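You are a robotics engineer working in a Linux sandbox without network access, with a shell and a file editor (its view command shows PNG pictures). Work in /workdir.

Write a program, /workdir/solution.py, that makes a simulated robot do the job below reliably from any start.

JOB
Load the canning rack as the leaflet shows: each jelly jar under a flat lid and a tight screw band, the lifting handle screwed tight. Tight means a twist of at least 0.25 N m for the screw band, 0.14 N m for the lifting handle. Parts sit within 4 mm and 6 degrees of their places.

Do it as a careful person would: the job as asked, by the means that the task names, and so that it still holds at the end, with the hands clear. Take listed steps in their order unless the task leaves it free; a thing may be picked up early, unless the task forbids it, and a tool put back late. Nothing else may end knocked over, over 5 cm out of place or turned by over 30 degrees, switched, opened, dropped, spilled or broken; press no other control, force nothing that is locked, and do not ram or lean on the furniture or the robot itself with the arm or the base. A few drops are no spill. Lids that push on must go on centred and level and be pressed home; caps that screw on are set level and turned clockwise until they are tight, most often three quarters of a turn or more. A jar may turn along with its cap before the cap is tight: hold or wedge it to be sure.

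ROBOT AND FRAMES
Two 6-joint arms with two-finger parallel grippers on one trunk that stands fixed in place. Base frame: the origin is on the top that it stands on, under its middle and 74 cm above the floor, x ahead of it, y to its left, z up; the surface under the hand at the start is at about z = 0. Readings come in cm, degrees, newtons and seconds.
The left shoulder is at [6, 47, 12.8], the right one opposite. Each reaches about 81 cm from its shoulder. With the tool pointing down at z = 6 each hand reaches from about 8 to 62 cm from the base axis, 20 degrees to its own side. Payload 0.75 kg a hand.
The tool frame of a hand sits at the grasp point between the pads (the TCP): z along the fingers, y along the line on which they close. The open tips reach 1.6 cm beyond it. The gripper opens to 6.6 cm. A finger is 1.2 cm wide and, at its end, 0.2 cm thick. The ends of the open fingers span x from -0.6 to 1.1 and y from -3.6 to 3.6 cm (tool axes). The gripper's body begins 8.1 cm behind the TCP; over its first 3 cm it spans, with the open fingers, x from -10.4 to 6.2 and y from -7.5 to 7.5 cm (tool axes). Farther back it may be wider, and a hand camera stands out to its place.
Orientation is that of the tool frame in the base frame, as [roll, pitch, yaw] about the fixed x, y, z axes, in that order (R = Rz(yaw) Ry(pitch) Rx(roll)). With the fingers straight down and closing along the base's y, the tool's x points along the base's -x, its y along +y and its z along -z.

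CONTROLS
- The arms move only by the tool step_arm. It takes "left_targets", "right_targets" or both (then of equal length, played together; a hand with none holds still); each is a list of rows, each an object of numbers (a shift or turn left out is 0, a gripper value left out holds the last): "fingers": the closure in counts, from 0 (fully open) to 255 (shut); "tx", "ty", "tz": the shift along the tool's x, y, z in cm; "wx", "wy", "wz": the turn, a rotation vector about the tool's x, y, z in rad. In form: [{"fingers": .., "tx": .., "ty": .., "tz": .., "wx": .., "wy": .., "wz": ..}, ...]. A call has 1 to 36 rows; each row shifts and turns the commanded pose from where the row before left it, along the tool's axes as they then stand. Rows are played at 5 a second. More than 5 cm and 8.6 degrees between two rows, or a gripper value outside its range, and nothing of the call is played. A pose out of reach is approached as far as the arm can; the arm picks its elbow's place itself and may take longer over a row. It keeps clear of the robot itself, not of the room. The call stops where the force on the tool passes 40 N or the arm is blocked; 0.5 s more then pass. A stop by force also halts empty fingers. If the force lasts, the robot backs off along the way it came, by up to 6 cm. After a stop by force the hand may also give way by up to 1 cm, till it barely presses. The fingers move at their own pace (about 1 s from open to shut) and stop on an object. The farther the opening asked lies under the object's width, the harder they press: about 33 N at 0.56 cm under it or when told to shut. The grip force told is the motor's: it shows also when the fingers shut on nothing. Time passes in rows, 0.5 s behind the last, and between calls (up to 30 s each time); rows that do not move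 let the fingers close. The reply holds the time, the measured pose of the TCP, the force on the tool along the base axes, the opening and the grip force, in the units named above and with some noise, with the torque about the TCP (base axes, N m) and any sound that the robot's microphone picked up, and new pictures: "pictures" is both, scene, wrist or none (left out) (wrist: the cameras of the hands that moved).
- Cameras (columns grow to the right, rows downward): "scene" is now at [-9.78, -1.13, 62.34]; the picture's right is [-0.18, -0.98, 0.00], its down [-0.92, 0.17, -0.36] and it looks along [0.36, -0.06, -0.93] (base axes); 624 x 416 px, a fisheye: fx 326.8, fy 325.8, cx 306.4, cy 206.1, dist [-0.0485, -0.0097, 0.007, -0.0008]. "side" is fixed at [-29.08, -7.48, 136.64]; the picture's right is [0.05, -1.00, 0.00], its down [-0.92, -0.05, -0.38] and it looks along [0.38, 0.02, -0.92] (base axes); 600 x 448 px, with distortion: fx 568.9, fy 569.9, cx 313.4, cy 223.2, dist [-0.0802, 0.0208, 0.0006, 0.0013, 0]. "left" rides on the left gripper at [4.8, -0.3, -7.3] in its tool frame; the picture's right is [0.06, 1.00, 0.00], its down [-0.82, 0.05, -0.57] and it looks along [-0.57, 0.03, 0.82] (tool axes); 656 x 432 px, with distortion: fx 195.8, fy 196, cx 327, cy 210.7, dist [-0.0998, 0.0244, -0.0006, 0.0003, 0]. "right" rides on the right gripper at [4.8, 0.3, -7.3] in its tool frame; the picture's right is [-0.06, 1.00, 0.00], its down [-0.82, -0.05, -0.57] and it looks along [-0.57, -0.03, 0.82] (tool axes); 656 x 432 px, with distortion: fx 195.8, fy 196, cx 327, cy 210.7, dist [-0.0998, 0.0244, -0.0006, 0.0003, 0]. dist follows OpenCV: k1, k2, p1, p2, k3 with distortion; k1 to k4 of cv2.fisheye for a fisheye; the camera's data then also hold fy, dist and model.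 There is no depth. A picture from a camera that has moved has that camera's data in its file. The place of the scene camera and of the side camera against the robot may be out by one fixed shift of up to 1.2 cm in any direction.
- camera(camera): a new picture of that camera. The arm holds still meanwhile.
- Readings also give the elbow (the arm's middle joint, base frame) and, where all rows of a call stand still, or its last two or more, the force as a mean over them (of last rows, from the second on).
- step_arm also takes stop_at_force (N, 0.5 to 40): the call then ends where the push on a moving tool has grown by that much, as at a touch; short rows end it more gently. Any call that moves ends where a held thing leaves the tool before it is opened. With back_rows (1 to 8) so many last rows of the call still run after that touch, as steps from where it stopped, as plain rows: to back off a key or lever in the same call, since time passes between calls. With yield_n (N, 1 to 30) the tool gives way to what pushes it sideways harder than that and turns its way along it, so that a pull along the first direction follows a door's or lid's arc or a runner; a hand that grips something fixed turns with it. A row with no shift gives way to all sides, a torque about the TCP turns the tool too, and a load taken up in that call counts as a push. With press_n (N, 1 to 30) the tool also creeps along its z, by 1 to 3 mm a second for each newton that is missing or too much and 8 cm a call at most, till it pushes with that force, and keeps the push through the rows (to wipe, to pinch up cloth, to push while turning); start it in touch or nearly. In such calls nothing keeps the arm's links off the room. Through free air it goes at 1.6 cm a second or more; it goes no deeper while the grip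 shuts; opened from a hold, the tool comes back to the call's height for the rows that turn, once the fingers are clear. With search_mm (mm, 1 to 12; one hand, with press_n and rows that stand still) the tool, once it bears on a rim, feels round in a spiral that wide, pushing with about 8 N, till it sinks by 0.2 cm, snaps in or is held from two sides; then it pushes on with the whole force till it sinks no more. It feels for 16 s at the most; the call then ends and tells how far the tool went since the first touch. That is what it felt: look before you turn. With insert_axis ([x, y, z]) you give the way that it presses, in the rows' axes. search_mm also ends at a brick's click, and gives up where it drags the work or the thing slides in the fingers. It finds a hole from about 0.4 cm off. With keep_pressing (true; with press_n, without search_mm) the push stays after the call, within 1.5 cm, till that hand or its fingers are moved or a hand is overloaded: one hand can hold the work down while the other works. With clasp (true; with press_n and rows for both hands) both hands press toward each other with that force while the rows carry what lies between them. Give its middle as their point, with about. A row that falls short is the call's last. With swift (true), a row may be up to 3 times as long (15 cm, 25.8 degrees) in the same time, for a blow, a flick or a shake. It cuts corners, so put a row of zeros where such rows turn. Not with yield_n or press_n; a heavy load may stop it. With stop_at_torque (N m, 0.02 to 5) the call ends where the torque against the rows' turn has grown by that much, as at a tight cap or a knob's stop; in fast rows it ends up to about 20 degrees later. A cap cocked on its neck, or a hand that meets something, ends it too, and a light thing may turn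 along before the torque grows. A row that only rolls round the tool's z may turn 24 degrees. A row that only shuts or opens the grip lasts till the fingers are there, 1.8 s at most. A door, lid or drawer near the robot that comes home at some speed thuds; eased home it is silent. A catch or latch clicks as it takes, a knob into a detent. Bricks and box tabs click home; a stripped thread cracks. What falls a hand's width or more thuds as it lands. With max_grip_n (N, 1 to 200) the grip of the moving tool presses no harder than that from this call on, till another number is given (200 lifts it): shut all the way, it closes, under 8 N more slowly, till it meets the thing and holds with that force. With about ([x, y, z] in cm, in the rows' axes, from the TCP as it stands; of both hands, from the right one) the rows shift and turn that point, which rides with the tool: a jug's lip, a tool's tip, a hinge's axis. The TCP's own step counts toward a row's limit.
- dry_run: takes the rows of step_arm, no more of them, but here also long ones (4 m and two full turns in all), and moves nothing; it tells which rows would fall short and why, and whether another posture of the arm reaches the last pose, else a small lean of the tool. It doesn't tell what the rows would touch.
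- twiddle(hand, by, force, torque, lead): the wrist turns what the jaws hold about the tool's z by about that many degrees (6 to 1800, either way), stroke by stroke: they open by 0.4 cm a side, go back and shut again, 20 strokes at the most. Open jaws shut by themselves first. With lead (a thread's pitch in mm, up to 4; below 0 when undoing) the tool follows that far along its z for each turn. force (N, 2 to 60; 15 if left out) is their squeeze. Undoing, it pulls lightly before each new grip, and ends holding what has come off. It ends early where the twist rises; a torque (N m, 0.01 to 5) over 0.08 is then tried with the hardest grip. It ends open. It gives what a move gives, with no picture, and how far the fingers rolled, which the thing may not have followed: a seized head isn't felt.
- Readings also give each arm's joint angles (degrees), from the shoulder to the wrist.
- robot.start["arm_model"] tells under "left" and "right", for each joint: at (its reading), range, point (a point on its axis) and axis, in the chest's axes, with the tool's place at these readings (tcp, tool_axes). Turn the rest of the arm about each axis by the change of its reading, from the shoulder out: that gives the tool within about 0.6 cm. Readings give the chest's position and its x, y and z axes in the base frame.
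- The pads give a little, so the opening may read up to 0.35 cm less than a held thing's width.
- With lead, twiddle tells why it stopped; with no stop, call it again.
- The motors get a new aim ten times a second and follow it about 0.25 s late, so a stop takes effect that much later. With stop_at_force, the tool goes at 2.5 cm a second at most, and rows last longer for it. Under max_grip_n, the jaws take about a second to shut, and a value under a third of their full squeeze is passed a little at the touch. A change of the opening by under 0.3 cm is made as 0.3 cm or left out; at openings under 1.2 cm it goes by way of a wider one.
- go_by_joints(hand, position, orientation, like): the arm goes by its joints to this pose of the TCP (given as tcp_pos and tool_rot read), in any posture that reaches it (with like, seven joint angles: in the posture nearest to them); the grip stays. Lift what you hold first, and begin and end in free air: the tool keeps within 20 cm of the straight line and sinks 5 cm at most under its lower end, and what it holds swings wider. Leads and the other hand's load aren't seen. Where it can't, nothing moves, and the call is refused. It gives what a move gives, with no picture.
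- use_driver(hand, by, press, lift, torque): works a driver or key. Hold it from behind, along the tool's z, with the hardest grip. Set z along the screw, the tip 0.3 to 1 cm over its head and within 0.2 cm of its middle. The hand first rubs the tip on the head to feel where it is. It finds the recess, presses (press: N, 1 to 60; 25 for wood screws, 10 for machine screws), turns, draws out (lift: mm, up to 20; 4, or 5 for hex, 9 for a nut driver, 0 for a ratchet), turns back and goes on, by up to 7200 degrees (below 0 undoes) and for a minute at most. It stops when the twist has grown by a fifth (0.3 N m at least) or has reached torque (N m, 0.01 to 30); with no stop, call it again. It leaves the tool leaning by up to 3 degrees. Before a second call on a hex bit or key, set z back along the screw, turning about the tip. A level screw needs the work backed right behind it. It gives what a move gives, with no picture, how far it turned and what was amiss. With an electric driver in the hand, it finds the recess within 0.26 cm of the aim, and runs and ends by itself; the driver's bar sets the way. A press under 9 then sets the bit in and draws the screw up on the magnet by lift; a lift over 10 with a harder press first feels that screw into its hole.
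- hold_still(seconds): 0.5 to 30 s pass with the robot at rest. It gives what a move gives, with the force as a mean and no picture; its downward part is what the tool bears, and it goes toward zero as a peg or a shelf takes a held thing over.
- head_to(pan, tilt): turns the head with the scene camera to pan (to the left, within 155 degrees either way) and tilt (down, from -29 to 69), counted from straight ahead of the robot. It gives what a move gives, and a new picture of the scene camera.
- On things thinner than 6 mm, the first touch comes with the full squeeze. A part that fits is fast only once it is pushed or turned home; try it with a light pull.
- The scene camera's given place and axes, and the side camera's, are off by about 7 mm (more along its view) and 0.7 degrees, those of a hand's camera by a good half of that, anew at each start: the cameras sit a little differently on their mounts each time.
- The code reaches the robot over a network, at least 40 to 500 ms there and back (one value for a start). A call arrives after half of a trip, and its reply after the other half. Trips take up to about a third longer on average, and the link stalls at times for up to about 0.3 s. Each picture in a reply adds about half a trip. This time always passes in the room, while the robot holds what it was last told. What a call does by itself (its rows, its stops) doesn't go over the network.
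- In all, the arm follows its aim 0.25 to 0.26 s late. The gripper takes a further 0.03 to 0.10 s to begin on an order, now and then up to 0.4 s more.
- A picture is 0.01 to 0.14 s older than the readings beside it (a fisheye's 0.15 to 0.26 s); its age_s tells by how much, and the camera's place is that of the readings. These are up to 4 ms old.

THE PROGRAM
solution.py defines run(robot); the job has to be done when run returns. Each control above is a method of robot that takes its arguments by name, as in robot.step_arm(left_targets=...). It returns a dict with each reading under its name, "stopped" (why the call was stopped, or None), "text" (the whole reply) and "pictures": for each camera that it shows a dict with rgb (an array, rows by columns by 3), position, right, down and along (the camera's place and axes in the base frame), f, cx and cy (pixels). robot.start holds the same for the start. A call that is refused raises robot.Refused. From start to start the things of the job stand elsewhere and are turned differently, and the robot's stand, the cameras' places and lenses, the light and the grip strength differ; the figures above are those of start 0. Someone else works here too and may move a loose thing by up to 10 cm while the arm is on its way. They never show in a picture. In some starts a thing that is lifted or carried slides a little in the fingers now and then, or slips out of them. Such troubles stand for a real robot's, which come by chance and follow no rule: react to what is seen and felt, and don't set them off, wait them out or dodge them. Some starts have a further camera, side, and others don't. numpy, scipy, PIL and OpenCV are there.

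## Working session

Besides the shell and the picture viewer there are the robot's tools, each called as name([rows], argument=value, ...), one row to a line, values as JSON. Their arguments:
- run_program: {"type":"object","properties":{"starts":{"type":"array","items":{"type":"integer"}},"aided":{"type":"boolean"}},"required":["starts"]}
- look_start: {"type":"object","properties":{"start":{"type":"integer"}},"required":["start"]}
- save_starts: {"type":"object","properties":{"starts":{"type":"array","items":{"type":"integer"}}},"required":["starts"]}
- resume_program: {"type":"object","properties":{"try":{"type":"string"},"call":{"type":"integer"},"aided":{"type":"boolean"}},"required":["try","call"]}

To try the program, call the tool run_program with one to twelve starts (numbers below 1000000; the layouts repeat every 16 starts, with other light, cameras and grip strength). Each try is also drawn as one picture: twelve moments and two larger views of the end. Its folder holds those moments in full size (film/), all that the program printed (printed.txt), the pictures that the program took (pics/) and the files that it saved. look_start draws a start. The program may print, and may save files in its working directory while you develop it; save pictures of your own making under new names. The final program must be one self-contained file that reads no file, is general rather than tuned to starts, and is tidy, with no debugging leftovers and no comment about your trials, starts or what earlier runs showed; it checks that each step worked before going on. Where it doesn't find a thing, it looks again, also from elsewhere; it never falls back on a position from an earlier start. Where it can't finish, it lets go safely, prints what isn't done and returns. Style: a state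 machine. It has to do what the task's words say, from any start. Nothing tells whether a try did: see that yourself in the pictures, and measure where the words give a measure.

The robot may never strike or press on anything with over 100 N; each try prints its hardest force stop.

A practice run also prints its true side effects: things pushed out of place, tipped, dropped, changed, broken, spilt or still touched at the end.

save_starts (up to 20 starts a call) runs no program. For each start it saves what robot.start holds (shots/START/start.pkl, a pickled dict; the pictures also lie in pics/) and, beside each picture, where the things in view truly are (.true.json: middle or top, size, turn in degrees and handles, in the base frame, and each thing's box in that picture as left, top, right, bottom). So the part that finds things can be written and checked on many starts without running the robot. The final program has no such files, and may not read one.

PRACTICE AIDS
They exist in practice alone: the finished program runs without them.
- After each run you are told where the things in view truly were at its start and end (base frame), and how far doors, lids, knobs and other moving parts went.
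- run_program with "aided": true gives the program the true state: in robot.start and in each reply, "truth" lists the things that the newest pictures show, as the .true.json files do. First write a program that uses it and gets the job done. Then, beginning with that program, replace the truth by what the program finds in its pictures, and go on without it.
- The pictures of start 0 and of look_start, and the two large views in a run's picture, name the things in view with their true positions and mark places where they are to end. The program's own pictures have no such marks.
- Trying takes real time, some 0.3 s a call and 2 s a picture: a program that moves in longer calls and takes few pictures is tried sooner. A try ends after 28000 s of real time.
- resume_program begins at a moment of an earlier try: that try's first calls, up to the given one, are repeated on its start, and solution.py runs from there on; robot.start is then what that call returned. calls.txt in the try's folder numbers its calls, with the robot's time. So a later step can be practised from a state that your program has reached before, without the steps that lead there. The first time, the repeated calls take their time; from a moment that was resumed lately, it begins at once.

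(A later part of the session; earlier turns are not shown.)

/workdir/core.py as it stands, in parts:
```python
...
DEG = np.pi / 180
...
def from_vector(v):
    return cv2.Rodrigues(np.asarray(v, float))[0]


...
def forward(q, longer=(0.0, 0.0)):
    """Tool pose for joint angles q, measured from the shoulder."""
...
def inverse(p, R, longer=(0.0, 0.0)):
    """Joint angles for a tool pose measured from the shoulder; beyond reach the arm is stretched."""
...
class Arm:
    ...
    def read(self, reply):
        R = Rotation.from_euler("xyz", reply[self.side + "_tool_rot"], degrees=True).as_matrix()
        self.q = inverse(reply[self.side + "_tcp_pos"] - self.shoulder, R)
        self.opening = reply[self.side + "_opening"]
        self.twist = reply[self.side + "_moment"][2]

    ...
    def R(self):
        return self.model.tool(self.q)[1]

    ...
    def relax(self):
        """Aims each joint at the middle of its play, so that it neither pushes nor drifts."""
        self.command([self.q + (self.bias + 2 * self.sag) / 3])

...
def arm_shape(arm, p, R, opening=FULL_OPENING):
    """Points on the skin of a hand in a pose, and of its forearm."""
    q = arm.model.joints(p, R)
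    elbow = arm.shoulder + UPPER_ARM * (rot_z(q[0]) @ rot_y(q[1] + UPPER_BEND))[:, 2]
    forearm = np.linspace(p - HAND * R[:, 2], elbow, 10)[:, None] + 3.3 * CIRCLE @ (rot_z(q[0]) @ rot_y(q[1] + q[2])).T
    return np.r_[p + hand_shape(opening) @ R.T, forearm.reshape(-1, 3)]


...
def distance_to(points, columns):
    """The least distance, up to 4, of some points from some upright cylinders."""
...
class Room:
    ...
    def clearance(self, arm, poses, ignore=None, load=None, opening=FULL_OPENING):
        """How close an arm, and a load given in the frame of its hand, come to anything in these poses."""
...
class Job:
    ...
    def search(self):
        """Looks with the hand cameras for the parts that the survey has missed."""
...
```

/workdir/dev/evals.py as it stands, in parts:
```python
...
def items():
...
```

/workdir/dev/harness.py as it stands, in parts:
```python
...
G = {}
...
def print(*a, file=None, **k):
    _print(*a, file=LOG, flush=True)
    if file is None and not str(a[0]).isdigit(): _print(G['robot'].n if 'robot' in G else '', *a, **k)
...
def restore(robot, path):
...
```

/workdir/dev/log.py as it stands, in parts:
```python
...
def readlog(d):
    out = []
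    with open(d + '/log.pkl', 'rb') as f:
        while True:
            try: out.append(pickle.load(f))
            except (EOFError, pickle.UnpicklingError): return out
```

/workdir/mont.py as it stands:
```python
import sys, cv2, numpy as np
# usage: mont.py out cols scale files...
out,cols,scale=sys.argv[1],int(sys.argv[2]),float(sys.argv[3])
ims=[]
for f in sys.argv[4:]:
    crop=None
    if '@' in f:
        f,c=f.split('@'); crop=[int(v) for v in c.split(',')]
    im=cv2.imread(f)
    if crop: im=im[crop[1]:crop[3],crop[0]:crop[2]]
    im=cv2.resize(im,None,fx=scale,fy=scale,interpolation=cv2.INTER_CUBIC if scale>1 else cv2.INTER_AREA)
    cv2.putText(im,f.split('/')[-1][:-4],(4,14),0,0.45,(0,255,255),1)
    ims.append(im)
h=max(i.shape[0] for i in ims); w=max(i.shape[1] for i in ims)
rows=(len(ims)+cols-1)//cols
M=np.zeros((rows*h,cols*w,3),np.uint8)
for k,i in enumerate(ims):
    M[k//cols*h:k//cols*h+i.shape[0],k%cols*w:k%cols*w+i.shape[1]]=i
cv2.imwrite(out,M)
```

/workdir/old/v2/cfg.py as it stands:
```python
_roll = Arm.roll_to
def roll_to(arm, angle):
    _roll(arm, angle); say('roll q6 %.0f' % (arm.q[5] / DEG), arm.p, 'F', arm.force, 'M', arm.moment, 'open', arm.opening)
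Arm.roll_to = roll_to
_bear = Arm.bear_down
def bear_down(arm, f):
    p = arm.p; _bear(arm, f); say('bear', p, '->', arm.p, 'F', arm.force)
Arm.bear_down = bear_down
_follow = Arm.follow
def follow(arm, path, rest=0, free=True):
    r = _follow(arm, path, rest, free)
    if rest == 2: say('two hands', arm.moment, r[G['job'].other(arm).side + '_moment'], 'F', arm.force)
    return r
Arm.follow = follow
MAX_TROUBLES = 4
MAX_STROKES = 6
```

```bash
cd /workdir; grep -v "rack True\|survey \|screw q6\|two hands" runs/022_start114/verbose.txt | awk '($1>=768 && $1<=850) || ($1>=1000 && $1<=1050) || ($1>=1296)' | cut -c1-250 | head -90; python3 - <<'EOF'
import re,glob,collections
D=collections.defaultdict(list)
for f in glob.glob('/workdir/runs/02[02]_*/verbose.txt'):
    st=None
    for l in open(f):
        m=re.match(r'\d+ t=\d+ (\w+) \w+ (\w+)',l)
        if m: st=m.groups()
        m=re.search(r'creep left (\S+)',l)
        if m: D[st].append(float(m.group(1)))
for k,v in sorted(D.items()): v.sort(); print(k,len(v),'median',v[len(v)//2],'top',v[-8:])
EOF
```

```text
put_in_rack: the left hand was stopped: stopped in row 1 (left hand): the held thing left the tool; the commanded pose is now the measured one
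relay: the jar has left the fingers
put_in_rack: the jar has left the fingers
    768 anyhow lid [26.92 -3.98  7.32] 6 []
770 t=1389 fetch right lid 1
    772 spot [23.    4.75  0.  ] -> lid [22.98  4.25  0.  ] 0.98 err [-0.12 -0.15  0.02] tilt 0.0/0.0
    774 spot [22.98  4.25  0.  ] -> lid [23.04  4.24  0.  ] 0.97 err [-0.06 -0.16  0.02] tilt 0.0/0.0
    778 settle right [23.22  4.04  2.24] from [0.33 0.17 0.  ] to [ 0.   -0.06 -0.22] tilt 0.4 calls 4
    780 creep left 0.00 [23.22  4.04  1.42] miss [-0.03 -0.04  0.  ] F [-2.4 -4.6  8.2] calls 2
    782 grip right 4.83 10.1 moved [0.03 0.04 0.03] M [ 0.31 -0.08 -0.02]
fetch: the right hand was stopped: stopped in row 3 (right hand): the held thing left the tool; the commanded pose is now the measured one
783 t=1410 recover right lid 1
791 t=1423 examine right lid 1
    803 anyhow lid [23.5   4.75  0.23] 6 ['lid [23.26  4.61  0.04] 0.98 err [-0.13 -0.08  0.07] tilt 2.9/0.0 axis [0.04 0.03 1.  ]']
804 t=1458 fetch right lid 1
    806 spot [23.27  4.62  0.  ] -> lid [23.26  4.67  0.  ] 0.89 err [-0.14 -0.03  0.02] tilt 0.0/0.0
    808 spot [23.26  4.67  0.  ] -> lid [23.26  4.57  0.  ] 0.91 err [-0.14 -0.13  0.02] tilt 0.0/0.0
    812 settle right [23.35  4.82  2.18] from [-0.19  0.24  0.  ] to [-0.1  -0.01 -0.05] tilt 0.6 calls 4
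    814 creep left 0.02 [23.35  4.82  1.42] miss [0.05 0.05 0.02] F [ 2.5  7.2 12.7] calls 2
    816 grip right 4.83 10.1 moved [-0.04  0.13  0.29] M [-0.31  0.05  0.03]
fetch: the right hand was stopped: stopped in row 3 (right hand): the held thing left the tool; the commanded pose is now the measured one
817 t=1479 recover right lid 1
825 t=1493 examine right lid 1
    837 anyhow lid [22.75  4.75  0.23] 6 ['lid [22.74  4.4   0.02] 0.98 err [-0.15 -0.1   0.04] tilt 2.8/0.0 axis [0.04 0.02 1.  ]']
838 t=1527 fetch right lid 1
    840 spot [22.75  4.4   0.  ] -> lid [22.66  4.42  0.  ] 0.95 err [-0.24 -0.08  0.02] tilt 0.0/0.0
    842 spot [22.66  4.42  0.  ] -> lid [22.68  4.39  0.  ] 0.96 err [-0.22 -0.11  0.02] tilt 0.0/0.0
    843 settle right [22.56  4.63  2.51] from [-0.12  0.16  0.  ] to [-0.03 -0.05 -0.19] tilt 0.3 calls 1
    845 creep left 0.04 [22.56  4.63  1.42] miss [ 0.06 -0.01  0.04] F [0.7 0.4 2.9] calls 2
    847 grip right 4.85 10.3 moved [-0.02  0.13  0.24] M [-0.19 -0.05  0.  ]
848 t=1544 put_in_rack right lid 1
    1000 anyhow lid [27.7   3.47  0.23] 6 ['lid [27.75  3.44  0.08] 0.95 err [-0.14 -0.15  0.1 ] tilt 2.4/0.0 axis [0.02 0.03 1.  ]']
1001 t=1851 fetch right lid 1
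    1003 spot [27.76  3.45  0.  ] -> lid [27.72  3.51  0.  ] 0.97 err [-0.18 -0.09  0.02] tilt 0.0/0.0
    1005 spot [27.72  3.51  0.  ] -> lid [27.68  3.51  0.  ] 0.97 err [-0.22 -0.09  0.02] tilt 0.0/0.0
    1011 settle right [27.58  3.76  2.18] from [-0.29  0.25  0.  ] to [-0.03  0.11  0.26] tilt 0.3 calls 6
    1013 creep left -0.01 [27.58  3.76  1.42] miss [ 0.01  0.07 -0.01] F [-0.6 -1.6  8. ] calls 2
    1015 grip right 4.83 10.2 moved [-0.09  0.15  0.22] M [-0.06 -0.06 -0.02]
fetch: the right hand was stopped: stopped in row 3 (right hand): the held thing left the tool; the commanded pose is now the measured one
1016 t=1874 recover right lid 1
1024 t=1887 examine right lid 1
    1036 anyhow lid [27.25  3.5   0.23] 6 ['lid [27.12  3.25  0.05] 0.97 err [-0.08 -0.14  0.08] tilt 2.0/0.0 axis [0.03 0.02 1.  ]']
1037 t=1923 fetch right lid 1
    1039 spot [27.12  3.26  0.  ] -> lid [27.07  3.27  0.  ] 0.97 err [-0.13 -0.13  0.02] tilt 0.0/0.0
    1041 spot [27.07  3.27  0.  ] -> lid [27.08  3.29  0.  ] 0.97 err [-0.12 -0.11  0.02] tilt 0.0/0.0
    1043 settle right [27.05  3.56  2.72] from [-0.15  0.12  0.  ] to [-0.06  0.06  0.01] tilt 0.2 calls 2
    1045 creep left 0.01 [27.05  3.56  1.42] miss [0.06 0.02 0.01] F [1.4 3.9 4.7] calls 2
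    1047 grip right 4.83 9.3 moved [0.04 0.06 0.13] M [ 0.09 -0.08  0.02]
1048 t=1941 put_in_rack right lid 1
    1302 anyhow lid [24.    6.5   0.23] 6 ['lid [23.91  6.15 -0.  ] 0.98 err [-0.08 -0.15  0.02] tilt 2.4/0.0 axis [0.03 0.02 1.  ]']
1303 t=2447 fetch right lid 1
    1305 spot [23.92  6.15  0.  ] -> lid [23.85  6.13  0.  ] 0.99 err [-0.15 -0.17  0.02] tilt 0.0/0.0
    1307 spot [23.85  6.13  0.  ] -> lid [23.85  6.16  0.  ] 0.94 err [-0.15 -0.14  0.02] tilt 0.0/0.0
    1311 settle right [23.63  6.31  2.89] from [-0.21  0.31  0.  ] to [-0.07 -0.02 -0.13] tilt 0.3 calls 4
    1313 creep left 0.05 [23.63  6.31  1.42] miss [ 0.03 -0.18  0.05] F [ -4.5 -17.    1.2] calls 2
    1315 grip right 0.0 3.5 moved [-0.02  0.02  0.04] M [-0.14  0.11  0.04]
fetch: the fingers did not get the lid
1315 t=2469 recover right lid 1
1323 t=2484 examine right lid 1
    1335 anyhow lid [23.25  5.    0.23] 6 ['lid [23.12  4.73 -0.01] 0.98 err [-0.17 -0.07  0.01] tilt 2.5/0.0 axis [0.04 0.02 1.  ]']
1336 t=2519 fetch right lid 1
    1338 spot [23.13  4.73  0.  ] -> lid [23.12  4.66  0.  ] 0.98 err [-0.18 -0.14  0.02] tilt 0.0/0.0
    1340 spot [23.12  4.66  0.  ] -> lid [23.2   4.63  0.  ] 0.99 err [-0.1  -0.17  0.02] tilt 0.0/0.0
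    1343 spot [23.2   4.63  0.  ] -> lid [23.16  4.63  0.  ] 0.97 err [-0.14 -0.17  0.02] tilt 0.0/0.0
    1345 settle right [23.34  4.43  2.75] from [0.23 0.02 0.  ] to [ 0.04 -0.01 -0.41] tilt 0.4 calls 2
    1348 creep left 0.04 [23.34  4.43  1.42] miss [-0.01  0.01  0.04] F [ 6.4 20.1  1.9] calls 3
    1350 grip right 4.83 9.7 moved [-0.03 -0.03  0.01] M [-0.13  0.12 -0.01]
1351 t=2543 put_in_rack right lid 1
put_in_rack: the right hand was stopped: stopped in row 1 (right hand): the held thing left the tool; the commanded pose is now the measured one
1352 t=2545 recover right lid 1
1360 t=2559 give_up right lid 1
Not done: lids: 1 not in place, 0 not tight.
Not done: bands: 4 not in place, 4 not tight.
Not done: handles: 1 not in place, 1 not tight.
END calls 1367 time 2567.6 troubles 8
('fetch', 'band') 38 median 0.01 top [0.06, 0.07, 0.08, 0.08, 0.08, 0.08, 0.08, 0.11]
('fetch', 'handle') 7 median 0.01 top [-0.04, -0.03, -0.02, 0.01, 0.02, 0.07, 0.1]
('fetch', 'jar') 39 median -0.01 top [0.05, 0.05, 0.06, 0.06, 0.08, 0.09, 0.09, 0.09]
('fetch', 'lid') 67 median -0.0 top [0.06, 0.07, 0.07, 0.07, 0.07, 0.08, 0.11, 0.42]
('fetch_anyhow', 'handle') 7 median 0.02 top [-0.03, -0.01, 0.01, 0.02, 0.02, 0.03, 0.05]
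('fetch_anyhow', 'jar') 3 median 0.02 top [-0.08, 0.02, 0.05]
('fetch_anyhow', 'lid') 7 median -0.03 top [-0.11, -0.08, -0.04, -0.03, 0.01, 0.08, 0.14]
('lay_down', 'handle') 6 median 0.27 top [0.15, 0.18, 0.23, 0.27, 0.28, 0.38]
('lay_down', 'jar') 3 median 0.6 top [0.56, 0.6, 0.61]
('lay_down', 'lid') 7 median 0.69 top [-0.11, 0.47, 0.47, 0.69, 0.75, 0.84, 0.94]
('put_in_rack', 'None') 3 median 0.11 top [0.04, 0.11, 0.65]
('put_in_rack', 'band') 24 median 0.11 top [0.12, 0.12, 0.13, 0.14, 0.14, 0.18, 0.28, 0.63]
('put_in_rack', 'handle') 7 median -0.02 top [-0.11, -0.05, -0.04, -0.02, 0.07, 0.62, 0.63]
('put_in_rack', 'jar') 32 median 0.11 top [0.14, 0.15, 0.18, 0.19, 0.19, 0.2, 0.2, 0.27]
('put_in_rack', 'lid') 43 median 0.09 top [0.11, 0.12, 0.12, 0.13, 0.15, 0.15, 0.16, 0.22]
('relay', 'None') 1 median -0.04 top [-0.04]
('relay', 'band') 14 median 0.08 top [0.08, 0.08, 0.09, 0.09, 0.09, 0.09, 0.1, 0.11]
('relay', 'jar') 4 median 0.1 top [0.01, 0.08, 0.1, 0.23]
('relay', 'lid') 13 median 0.01 top [0.0, 0.01, 0.03, 0.04, 0.05, 0.08, 0.1, 0.11]
('take_hold', 'band') 1 median 0.08 top [0.08]
('take_hold', 'handle') 1 median -0.1 top [-0.1]
('tighten_band', 'band') 61 median -0.01 top [0.05, 0.05, 0.06, 0.08, 0.08, 0.1, 0.1, 0.11]
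```

```bash
cd /workdir; cat > dev/st.py <<'EOF'
# exec this, then job = load('022_start114', 402)
import pickle, sys, os
os.makedirs('/tmp/w', exist_ok=True); os.chdir('/tmp/w')
exec(open('/workdir/core.py').read()); exec(open('/workdir/dev/log.py').read()); exec(open('/workdir/dev/harness.py').read())
def load(run, n):
    L = readlog('/workdir/runs/' + run); o = [x[2] for x in L if x[3] == n and x[2] and 'left_tcp_pos' in x[2]][-1]
    class R_:
        start = o; truth = o.get('truth'); Refused = RuntimeError
    r = G['robot'] = R_(); G['L'] = L
    job = G['job'] = restore(r, f'/workdir/runs/{run}/state_{n}.pkl'); return job
def at(n, arm): arm.read([x[2] for x in G['L'] if x[3] == n and x[2] and 'left_tcp_pos' in x[2]][-1])
def truth(n): return [x[2] for x in G['L'] if x[3] <= n and x[2] and x[2].get('truth')][-1]['truth']
print = _print
EOF
python3 - <<'EOF'
exec(open('/workdir/dev/st.py').read())
job=load('022_start114',402)
S=np.array([c for c in job.room.scenery if c[3]>1]); print(S[S[:,3]==6][:,:2].T, S[S[:,3]==27][:,:2].T)
print([t for t in truth(402) if t['name']=='leaflet'])
arm=job.arms[1]
for n in range(402,410):
    at(n,arm); sh=arm_shape(arm,arm.p,arm.R); print(n,arm.p,arm.R[:,2],arm.q/DEG,'room',job.room.clearance(arm,[(arm.p,arm.R)],job.thing.middle),'leaflet',distance_to(sh,S), 'max x', sh[np.argmax(sh[:,0])])
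EOF
sed -n 400,412p runs/022_start114/calls.txt | cut -c1-200
```

```text
[[ 53.09  53.18  53.28  53.37  53.46  53.56  53.65  53.74  53.84]
 [-16.07 -14.2  -12.32 -10.45  -8.57  -6.7   -4.83  -2.95  -1.07]] [[ 59.09  59.18  59.28  59.37  59.46  59.56  59.65  59.74  59.84]
 [-16.38 -14.5  -12.62 -10.75  -8.88  -7.    -5.12  -3.25  -1.38]]
[{'name': 'leaflet', 'centre': [59.4, -22.5, 13.3], 'size': [42.0, 19.3, 26.5], 'yaw': -95.0, 'tilt': 0, 'foot_top_z': [0.0, 26.5]}]
402 [ 49.48 -21.88  15.6 ] [-0.01  0.   -1.  ] [ 30.53  30.31  59.49  -0.76  89.36 -92.77] room 1.771693980043367 leaflet 1.771693980043367 max x [ 57.34 -20.12  25.56]
403 [ 49.58 -21.93  16.8 ] [-0.  0. -1.] [ 30.41  30.47  56.93  -0.75  91.66 -92.92] room 1.711695079331738 leaflet 1.711695079331738 max x [ 57.43 -20.18  26.77]
404 [ 44.95 -24.21  16.93] [-0.36  0.47 -0.81] [16.7  25.25 72.61 32.89 94.45 14.46] room 4.0 leaflet 4.0 max x [ 59.16 -25.26  22.18]
405 [ 49.7  -23.42  13.3 ] [-0.39  0.7  -0.6 ] [10.98 38.15 65.85 49.16 94.72 66.67] room 3.1706642902376574 leaflet 3.1706642902376574 max x [ 62.21 -39.61  24.64]
406 [ 49.72 -23.42  13.29] [-0.39  0.7  -0.59] [10.95 38.18 65.86 49.25 94.7  66.75] room 3.163640772347409 leaflet 3.163640772347409 max x [ 62.22 -39.64  24.59]
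407 [ 49.33 -23.69   6.42] [-0.4   0.7  -0.59] [10.72 42.57 71.77 48.82 88.55 59.87] room 2.793220513160697 leaflet 2.793220513160697 max x [ 61.91 -39.94  17.6 ]
408 [ 49.32 -23.69   6.4 ] [-0.4   0.7  -0.59] [10.73 42.63 71.69 48.78 88.63 59.89] room 2.795747301892111 leaflet 2.795747301892111 max x [ 61.93 -39.91  17.58]
409 [ 49.3  -23.71   6.24] [-0.4   0.7  -0.59] [10.75 42.73 71.78 48.67 88.51 59.94] room 2.8219374976182943 leaflet 2.8219374976182943 max x [ 61.92 -39.91  17.45]
400 752.0 s step_arm
401 754.6 s step_arm
402 755.5 s step_arm
403 761.2 s step_arm
404 769.1 s step_arm
405 772.4 s step_arm
406 773.5 s step_arm
407 775.7 s step_arm
408 776.6 s step_arm
409 777.8 s step_arm
410 778.9 s step_arm
411 779.9 s step_arm
412 781.0 s step_arm
```

```bash
cd /workdir; python3 - <<'EOF'
exec(open('/workdir/dev/st.py').read())
job=load('022_start114',770); arm=job.arms[1]
for rng in (range(778,784),range(812,818),range(843,850),range(1011,1017),range(1043,1050),range(1311,1317),range(1346,1353)):
    for n in rng:
        at(n,arm); o=[x[2] for x in G['L'] if x[3] == n and x[2] and 'left_tcp_pos' in x[2]][-1]
        T=[t for t in o.get('truth') or [] if t['name']=='flat lid' and t['centre'][1]>1]
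        print(n,arm.p,'across z %.3f'%arm.R[2,1],'x z %.3f'%arm.R[2,0],'open',arm.opening,'F',o['right_force'],[(t['centre'],t['tilt']) for t in T])
    print()
EOF
ls runs/022_start114/pics | grep scene | head -20
```

```text
778 [23.22  3.98  2.02] across z -0.002 x z -0.006 open 6.59 F [2.0, 7.8, -4.9] [([23.1, 4.4, 0.2], 0)]
779 [23.18  4.03  1.55] across z 0.002 x z -0.001 open 6.59 F [1.1, 1.7, 4.7] [([23.1, 4.4, 0.2], 0)]
780 [23.19  4.    1.42] across z -0.002 x z -0.002 open 6.59 F [-2.4, -4.6, 8.2] [([23.1, 4.4, 0.2], 0)]
781 [23.23  4.08  1.72] across z 0.000 x z -0.002 open 6.59 F [-1.5, -3.4, -0.4] [([23.1, 4.4, 0.2], 0)]
782 [23.26  4.12  1.75] across z 0.002 x z -0.001 open 4.83 F [-2.4, -5.6, -0.1] [([23.2, 4.6, 0.2], 0)]
783 [23.42  4.31  4.75] across z 0.014 x z 0.003 open 2.73 F [2.7, 6.0, 2.2] [([23.4, 4.7, 0.2], 0)]

812 [23.24  4.81  2.13] across z 0.008 x z 0.007 open 6.59 F [-1.2, -2.2, -5.1] [([23.4, 4.7, 0.2], 0)]
813 [23.54  4.93  1.94] across z -0.003 x z -0.007 open 6.59 F [7.7, 20.7, -1.6] [([23.4, 4.7, 0.2], 0)]
814 [23.39  4.87  1.44] across z 0.004 x z -0.005 open 6.59 F [2.5, 7.2, 12.7] [([23.4, 4.7, 0.2], 0)]
815 [23.34  4.88  1.54] across z 0.004 x z -0.004 open 6.59 F [-2.2, -8.0, -4.0] [([23.4, 4.7, 0.2], 0)]
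816 [23.31  5.    1.83] across z 0.004 x z -0.007 open 4.83 F [2.6, 7.3, 0.5] [([23.2, 4.4, 0.2], 0)]
817 [23.42  5.36  4.18] across z 0.003 x z -0.021 open 2.77 F [3.9, 11.7, 2.6] [([22.9, 4.5, 0.2], 0)]

843 [22.53  4.58  2.32] across z 0.003 x z 0.003 open 6.59 F [-0.8, -0.2, 3.0] [([22.9, 4.5, 0.2], 0)]
844 [22.61  4.59  1.7 ] across z -0.001 x z -0.000 open 6.59 F [-0.1, -0.3, 4.6] [([22.9, 4.5, 0.2], 0)]
845 [22.62  4.62  1.46] across z -0.001 x z -0.000 open 6.59 F [0.7, 0.4, 2.9] [([22.9, 4.5, 0.2], 0)]
846 [22.54  4.63  1.46] across z -0.004 x z 0.004 open 6.59 F [-1.1, -7.9, -2.3] [([22.9, 4.5, 0.2], 0)]
847 [22.52  4.76  1.7 ] across z -0.004 x z 0.002 open 4.85 F [1.7, 4.0, -0.4] [([22.8, 4.5, 0.2], 0)]
848 [22.57  4.74  3.56] across z -0.000 x z 0.010 open 4.85 F [1.5, 0.6, -7.8] [([22.9, 4.5, 2.1], 0)]
849 [22.54  4.73 10.69] across z -0.002 x z 0.009 open 4.85 F [0.7, 1.7, -5.8] [([22.9, 4.4, 9.2], 0)]

1011 [27.56  3.88  2.44] across z -0.004 x z -0.005 open 6.59 F [7.0, 18.7, -2.3] [([27.9, 3.6, 0.2], 0)]
1012 [27.73  3.74  2.01] across z -0.005 x z 0.000 open 6.59 F [-0.8, -1.4, 4.3] [([27.9, 3.6, 0.2], 0)]
1013 [27.6   3.84  1.41] across z 0.002 x z -0.003 open 6.59 F [-0.6, -1.6, 8.0] [([27.9, 3.6, 0.2], 0)]
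1014 [27.6   3.85  1.55] across z 0.002 x z -0.002 open 6.59 F [-5.2, -12.8, -3.3] [([27.9, 3.6, 0.2], 0)]
1015 [27.52  4.    1.77] across z -0.000 x z -0.003 open 4.83 F [-1.4, -0.6, 0.7] [([27.9, 3.6, 0.2], 0)]
1016 [27.54  3.88  3.54] across z 0.002 x z 0.002 open 2.88 F [-2.9, -8.3, -1.5] [([27.2, 3.4, 0.2], 0)]

1043 [26.99  3.63  2.72] across z -0.002 x z 0.001 open 6.59 F [-5.0, -10.8, 1.3] [([27.2, 3.4, 0.2], 0)]
1044 [27.27  3.47  1.95] across z -0.008 x z 0.010 open 6.59 F [-5.8, -12.2, 1.6] [([27.2, 3.4, 0.2], 0)]
1045 [27.11  3.59  1.43] across z 0.003 x z -0.002 open 6.59 F [1.4, 3.9, 4.7] [([27.2, 3.4, 0.2], 0)]
1046 [27.09  3.61  1.51] across z 0.003 x z -0.002 open 6.59 F [-5.8, -13.3, -2.5] [([27.2, 3.4, 0.2], 0)]
1047 [27.13  3.67  1.64] across z 0.003 x z -0.004 open 4.83 F [-3.8, -9.1, -0.9] [([27.3, 3.4, 0.2], 0)]
1048 [27.07  3.54  2.95] across z 0.010 x z 0.008 open 4.83 F [1.6, 3.4, -5.9] [([27.3, 3.2, 1.6], 1)]
1049 [26.92  3.64 10.53] across z 0.009 x z 0.008 open 4.85 F [0.6, 1.2, -6.2] [([27.1, 3.3, 9.2], 1)]

1311 [23.55  6.32  2.75] across z 0.002 x z -0.003 open 6.59 F [4.1, 16.2, -3.0] [([24.0, 6.3, 0.2], 0)]
1312 [23.67  6.17  2.09] across z 0.003 x z 0.004 open 6.59 F [0.8, 2.4, 4.7] [([24.0, 6.3, 0.2], 0)]
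1313 [23.65  6.16  1.48] across z 0.011 x z 0.006 open 6.59 F [-4.5, -17.0, 1.2] [([24.0, 6.3, 0.2], 0)]
1314 [23.65  6.27  1.85] across z 0.010 x z 0.006 open 6.59 F [-4.7, -15.3, -2.0] [([24.0, 6.3, 0.2], 0)]
1315 [23.63  6.29  1.89] across z 0.008 x z 0.007 open 0.0 F [1.2, 3.7, 0.6] [([23.3, 4.8, 0.2], 0)]
1316 [23.63  6.29  1.89] across z 0.008 x z 0.007 open 0.0 F [1.8, 3.3, 1.8] [([23.3, 4.8, 0.2], 0)]

1346 [23.33  4.47  1.83] across z -0.009 x z 0.006 open 6.57 F [1.2, 3.3, 4.7] [([23.3, 4.8, 0.2], 0)]
1347 [23.33  4.53  1.58] across z -0.007 x z 0.006 open 6.57 F [1.4, 1.6, 5.0] [([23.3, 4.8, 0.2], 0)]
1348 [23.32  4.47  1.45] across z 0.002 x z 0.010 open 6.55 F [6.4, 20.1, 1.9] [([23.3, 4.8, 0.2], 0)]
1349 [23.33  4.48  1.46] across z 0.005 x z 0.010 open 6.57 F [6.9, 16.4, 5.9] [([23.3, 4.8, 0.2], 0)]
1350 [23.3   4.45  1.47] across z 0.005 x z 0.006 open 4.83 F [0.8, 0.9, 0.4] [([23.2, 4.8, 0.2], 0)]
1351 [23.22  4.46  3.02] across z -0.003 x z 0.001 open 4.77 F [0.3, 1.0, -7.8] [([23.1, 4.8, 1.2], 0)]
1352 [23.22  4.51  3.49] across z 0.000 x z 0.001 open 2.5 F [4.0, 10.4, 2.2] [([23.1, 4.8, 0.2], 0)]

000_scene.json
000_scene.png
003_scene.json
003_scene.png
028_scene.json
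028_scene.png
056_scene.json
056_scene.png
1088_scene.json
1088_scene.png
1148_scene.json
1148_scene.png
1358_scene.json
1358_scene.png
1391_scene.json
1391_scene.png
1428_scene.json
1428_scene.png
300_scene.json
300_scene.png
```

```bash
cd /workdir; cat > dev/relaxan.py <<'EOF'
exec(open('/workdir/dev/st.py').read())
import glob
rowsA=[]
for d in sorted(glob.glob('/workdir/runs/%s_*' % sys.argv[1])):
    L=[x for x in readlog(d) if x[2] and 'left_tcp_pos' in x[2]]; st=L[0][2]
    sh={s:np.array(st['chest position'])+st['arm_model'][s]['point'][1] for s in ('left','right')}
    def rq(o,s): return inverse(o[s+'_tcp_pos']-sh[s],Rotation.from_euler('xyz',o[s+'_tool_rot'],degrees=True).as_matrix())
    H={s:[(0,rq(st,s),rq(st,s),None)] for s in sh}
    for name,k,o,n in L[1:]:
        if name!='step_arm': continue
        s='left' if 'left_targets' in k else 'right'; p,R=forward(H[s][-1][1])
        for r in k[s+'_targets']:
            p=p+R@np.array([r.get(a,0) for a in ('tx','ty','tz')]); R=R@from_vector([r.get(a,0) for a in ('wx','wy','wz')])
        aim=rq(o,s) if o['stopped'] else inverse(p,R)
        H[s].append((n,aim,rq(o,s),k[s+'_targets'][0].get('fingers')))
        if H[s][-1][3]==255:
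            h=H[s]; way=np.zeros(6)
            for a,b in zip(h[-14:-3],h[-13:-2]): way=np.where(np.abs(b[1]-a[1])>0.02*DEG,np.sign(b[1]-a[1]),way)
            rowsA.append((d[-3:],n,s,forward(h[-1][2])[0][2]-forward(h[-3][2])[0][2],np.hypot(*forward(h[-1][2])[0][:2]),way,(h[-2][1]-h[-3][1])/DEG,(h[-1][2]-h[-3][2])/DEG,(h[-3][1]-h[-3][2])/DEG,h[-3][2]))
rowsA.sort(key=lambda r:r[3]); print(len(rowsA),np.percentile([r[3] for r in rowsA],[1,5,25,50,75,95,99]))
for r in rowsA[:8]+rowsA[-22:]: print(r[0],r[1],r[2],'dz %.2f r %.0f'%r[3:5],'way',r[5][1:3],'daim',r[6][1:3],'dq',r[7][1:3],'lead',r[8][1:3])
for j in (1,2):
    print('joint',j)
    back=np.array([-r[6][j]*r[5][j] for r in rowsA]); mv=np.array([r[7][j]*r[5][j] for r in rowsA])
    for lo,hi in ((-3,-.3),(-.3,0),(0,.25),(.25,.5),(.5,.75),(.75,1),(1,1.25),(1.25,1.5),(1.5,2),(2,5)):
        m=(back>=lo)&(back<hi)
        if m.any(): print(lo,hi,m.sum(),np.percentile(mv[m],[0,10,50,90,100]))
pickle.dump(rowsA,open('/tmp/relax.pkl','wb'))
EOF
python3 dev/relaxan.py 022
```

```text
310 [-0.28 -0.05 -0.01  0.01  0.03  0.2   0.36]
113 179 left dz -0.31 r 57 way [-1.  1.] daim [1.03 0.02] dq [-0.08  0.73] lead [-2.01  0.71]
105 412 left dz -0.30 r 56 way [ 1. -1.] daim [-0.66 -0.02] dq [0.06 0.46] lead [ 0.37 -0.41]
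113 874 right dz -0.28 r 66 way [ 1. -1.] daim [-1.18  1.01] dq [ 0.28 -0.09] lead [ 0.58 -0.77]
113 865 right dz -0.28 r 66 way [ 1. -1.] daim [-1.12  0.85] dq [0.05 0.38] lead [ 0.5  -0.56]
105 558 left dz -0.26 r 57 way [1. 1.] daim [-0.83  0.09] dq [0.02 0.45] lead [ 0.38 -0.19]
113 847 right dz -0.17 r 66 way [ 1. -1.] daim [-1.07  0.68] dq [-0.09  0.34] lead [ 0.42 -0.31]
113 1052 right dz -0.13 r 70 way [-1.  1.] daim [ 0.92 -0.43] dq [-0.05  0.4 ] lead [-1.61  1.15]
103 830 right dz -0.10 r 50 way [ 1. -1.] daim [-1.02  0.34] dq [-0.02  0.07] lead [0.88 0.05]
106 40 left dz 0.16 r 55 way [1. 1.] daim [-0.62 -0.43] dq [-0.01 -0.3 ] lead [0.25 0.21]
103 921 left dz 0.17 r 32 way [ 1. -1.] daim [-1.1  0.6] dq [-0.28  0.07] lead [ 1.37 -0.68]
105 666 right dz 0.17 r 64 way [ 1. -1.] daim [-0.92  0.36] dq [-0.02 -0.26] lead [ 1.17 -1.49]
104 350 left dz 0.18 r 51 way [1. 1.] daim [-0.84 -0.74] dq [ 0.04 -0.44] lead [0.29 1.47]
114 560 right dz 0.18 r 28 way [1. 1.] daim [-0.54 -0.82] dq [-0.   -0.45] lead [-0.46 -0.13]
106 323 left dz 0.18 r 49 way [1. 1.] daim [-1.24 -0.23] dq [-0.05 -0.3 ] lead [ 0.75 -0.35]
114 1047 right dz 0.21 r 55 way [1. 1.] daim [-0.81 -0.62] dq [-0.02 -0.38] lead [0.58 0.83]
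105 783 left dz 0.22 r 37 way [1. 1.] daim [-0.88 -0.52] dq [-0.21 -0.05] lead [0.44 0.61]
111 480 right dz 0.22 r 52 way [1. 1.] daim [-0.06 -0.8 ] dq [-0.03 -0.37] lead [-1.05  1.07]
111 469 right dz 0.22 r 52 way [1. 1.] daim [ 0.01 -0.76] dq [-0.05 -0.34] lead [-1.08  1.01]
114 847 right dz 0.24 r 55 way [1. 1.] daim [-1.37 -0.34] dq [ 0.03 -0.53] lead [0.99 0.09]
115 513 right dz 0.29 r 49 way [-1. -1.] daim [-0.01 -0.45] dq [ 0.04 -0.65] lead [-0.34  0.3 ]
115 469 right dz 0.31 r 55 way [-1.  1.] daim [ 1.54 -0.74] dq [ 0.   -0.59] lead [-2.16  0.64]
114 688 right dz 0.32 r 53 way [-1.  1.] daim [ 1.42 -0.75] dq [-0.08 -0.49] lead [-3.13 -0.14]
114 382 right dz 0.32 r 56 way [1. 1.] daim [-0.97 -0.72] dq [ 0.12 -0.83] lead [ 0.01 -0.89]
114 782 right dz 0.33 r 54 way [1. 1.] daim [-1.22 -0.76] dq [-0.09 -0.49] lead [-0.5  -0.95]
106 934 right dz 0.33 r 69 way [ 1. -1.] daim [-0.42 -0.07] dq [ 0.11 -0.85] lead [0.01 0.25]
103 518 right dz 0.34 r 54 way [-1.  1.] daim [ 1.47 -0.92] dq [-0.04 -0.58] lead [-2.32  1.43]
114 1015 right dz 0.36 r 56 way [1. 1.] daim [-0.96 -0.61] dq [ 0.01 -0.72] lead [0.79 0.65]
115 576 left dz 0.37 r 57 way [-1.  1.] daim [ 0.94 -1.02] dq [ 0.09 -0.88] lead [-1.4   0.41]
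114 816 right dz 0.39 r 55 way [1. 1.] daim [-1.93 -1.17] dq [-0.08 -0.61] lead [1.28 0.41]
114 1315 right dz 0.41 r 57 way [1. 1.] daim [-0.97 -0.45] dq [-0.06 -0.67] lead [0.74 0.01]
joint 1
-0.3 0 35 [-0.07 -0.04  0.02  0.04  0.07]
0 0.25 37 [-0.09 -0.06  0.01  0.07  0.12]
0.25 0.5 8 [-0.06 -0.05  0.02  0.07  0.11]
0.5 0.75 42 [-0.11 -0.05  0.01  0.06  0.13]
0.75 1 95 [-0.21 -0.05  0.    0.06  0.15]
1 1.25 68 [-0.28 -0.06 -0.    0.05  0.28]
1.25 1.5 21 [-0.1  -0.04  0.01  0.06  0.09]
1.5 2 4 [-0.19 -0.17 -0.1  -0.03 -0.  ]
joint 2
-3 -0.3 5 [-0.07 -0.06  0.08  0.53  0.65]
-0.3 0 47 [-0.46 -0.06  0.03  0.21  0.85]
0 0.25 48 [-0.3  -0.08  0.02  0.13  0.22]
0.25 0.5 108 [-0.67 -0.08  0.01  0.12  0.4 ]
0.5 0.75 71 [-0.83 -0.3  -0.02  0.07  0.17]
0.75 1 23 [-0.58 -0.48 -0.11  0.17  0.28]
1 1.25 8 [-0.88 -0.69 -0.05  0.03  0.09]
```

```bash
cd /workdir; grep -n "head_to" runs/022_start114/calls.txt | head; ls runs/022_start114/pics | grep scene.png | sort -n | tr '\n' ' '; python3 mont.py /tmp/m.png 2 1 $(ls runs/022_start114/pics/*scene.png | sort -t/ -k4 -n | sed -n 2,5p)
```

```text
3:3 3.9 s head_to
22:22 45.0 s head_to
45:45 76.7 s head_to
259:259 466.5 s head_to
393:393 737.4 s head_to
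527:527 975.1 s head_to
718:718 1300.4 s head_to
770:770 1389.0 s head_to
791:791 1423.0 s head_to
825:825 1492.6 s head_to
000_scene.png 003_scene.png 028_scene.png 056_scene.png 300_scene.png 442_scene.png 581_scene.png 777_scene.png 830_scene.png 851_scene.png 885_scene.png 990_scene.png 1088_scene.png 1148_scene.png 1358_scene.png 1391_scene.png 1428_scene.png 
```

View /tmp/m.png

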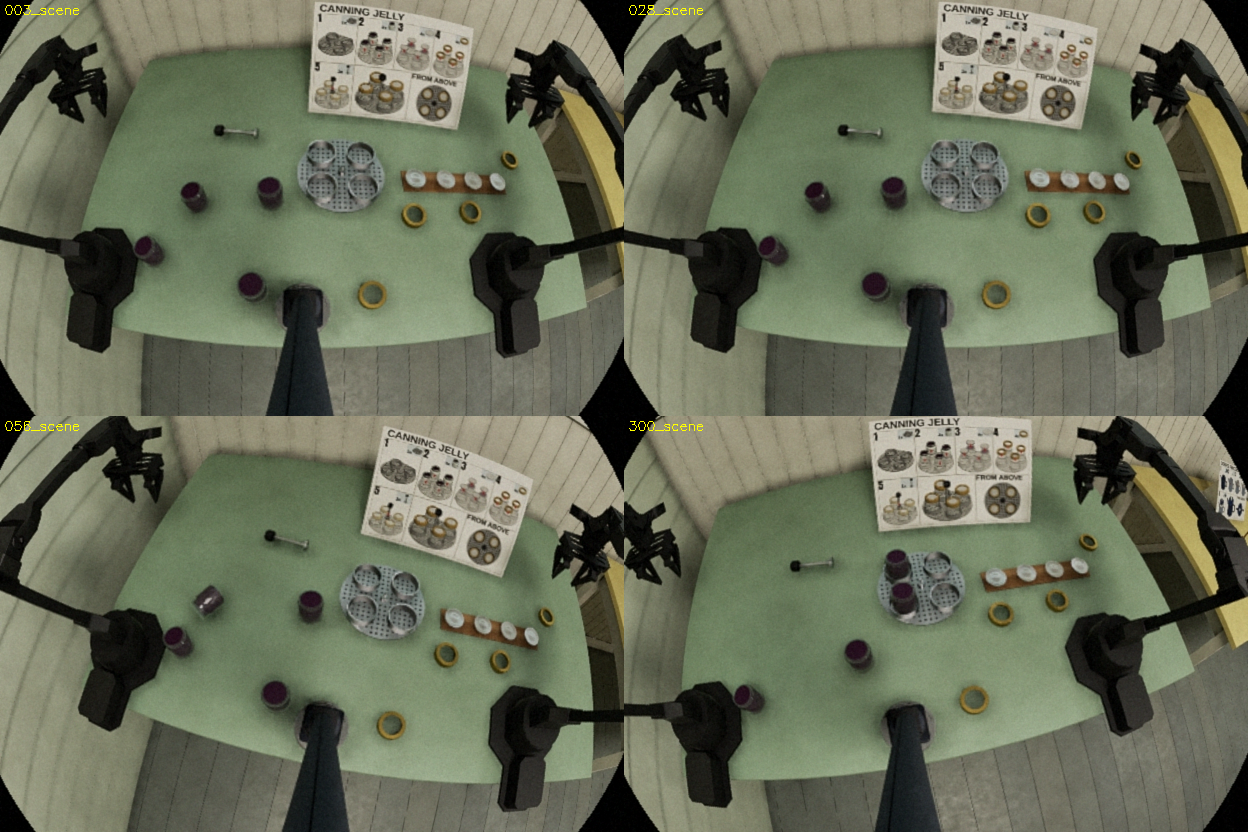

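```bash
cd /workdir; ls; wc -l src/*.py; cat build.sh; cat dev/cfg.py
```

```text
__pycache__
build.sh
core.py
dev
mont.py
old
pics
runs
shots
solution.py
src
start0
tools_overview.py
   289 src/a_geometry.py
   256 src/b_calib.py
   400 src/c_vision.py
   224 src/d_arm.py
   402 src/e_room.py
   640 src/f_job.py
  2211 total
#!/bin/bash
# ./build.sh            -> final solution.py ;  ./build.sh dev/x.py ... -> with dev harness appended
cd /workdir
cat src/*.py > core.py
if [ $# -gt 0 ]; then cat core.py dev/log.py "$@" > solution.py; else cp core.py solution.py; fi
python3 -m py_compile solution.py && wc -l solution.py
STOP_AT = lambda job: job.troubles > 10
```

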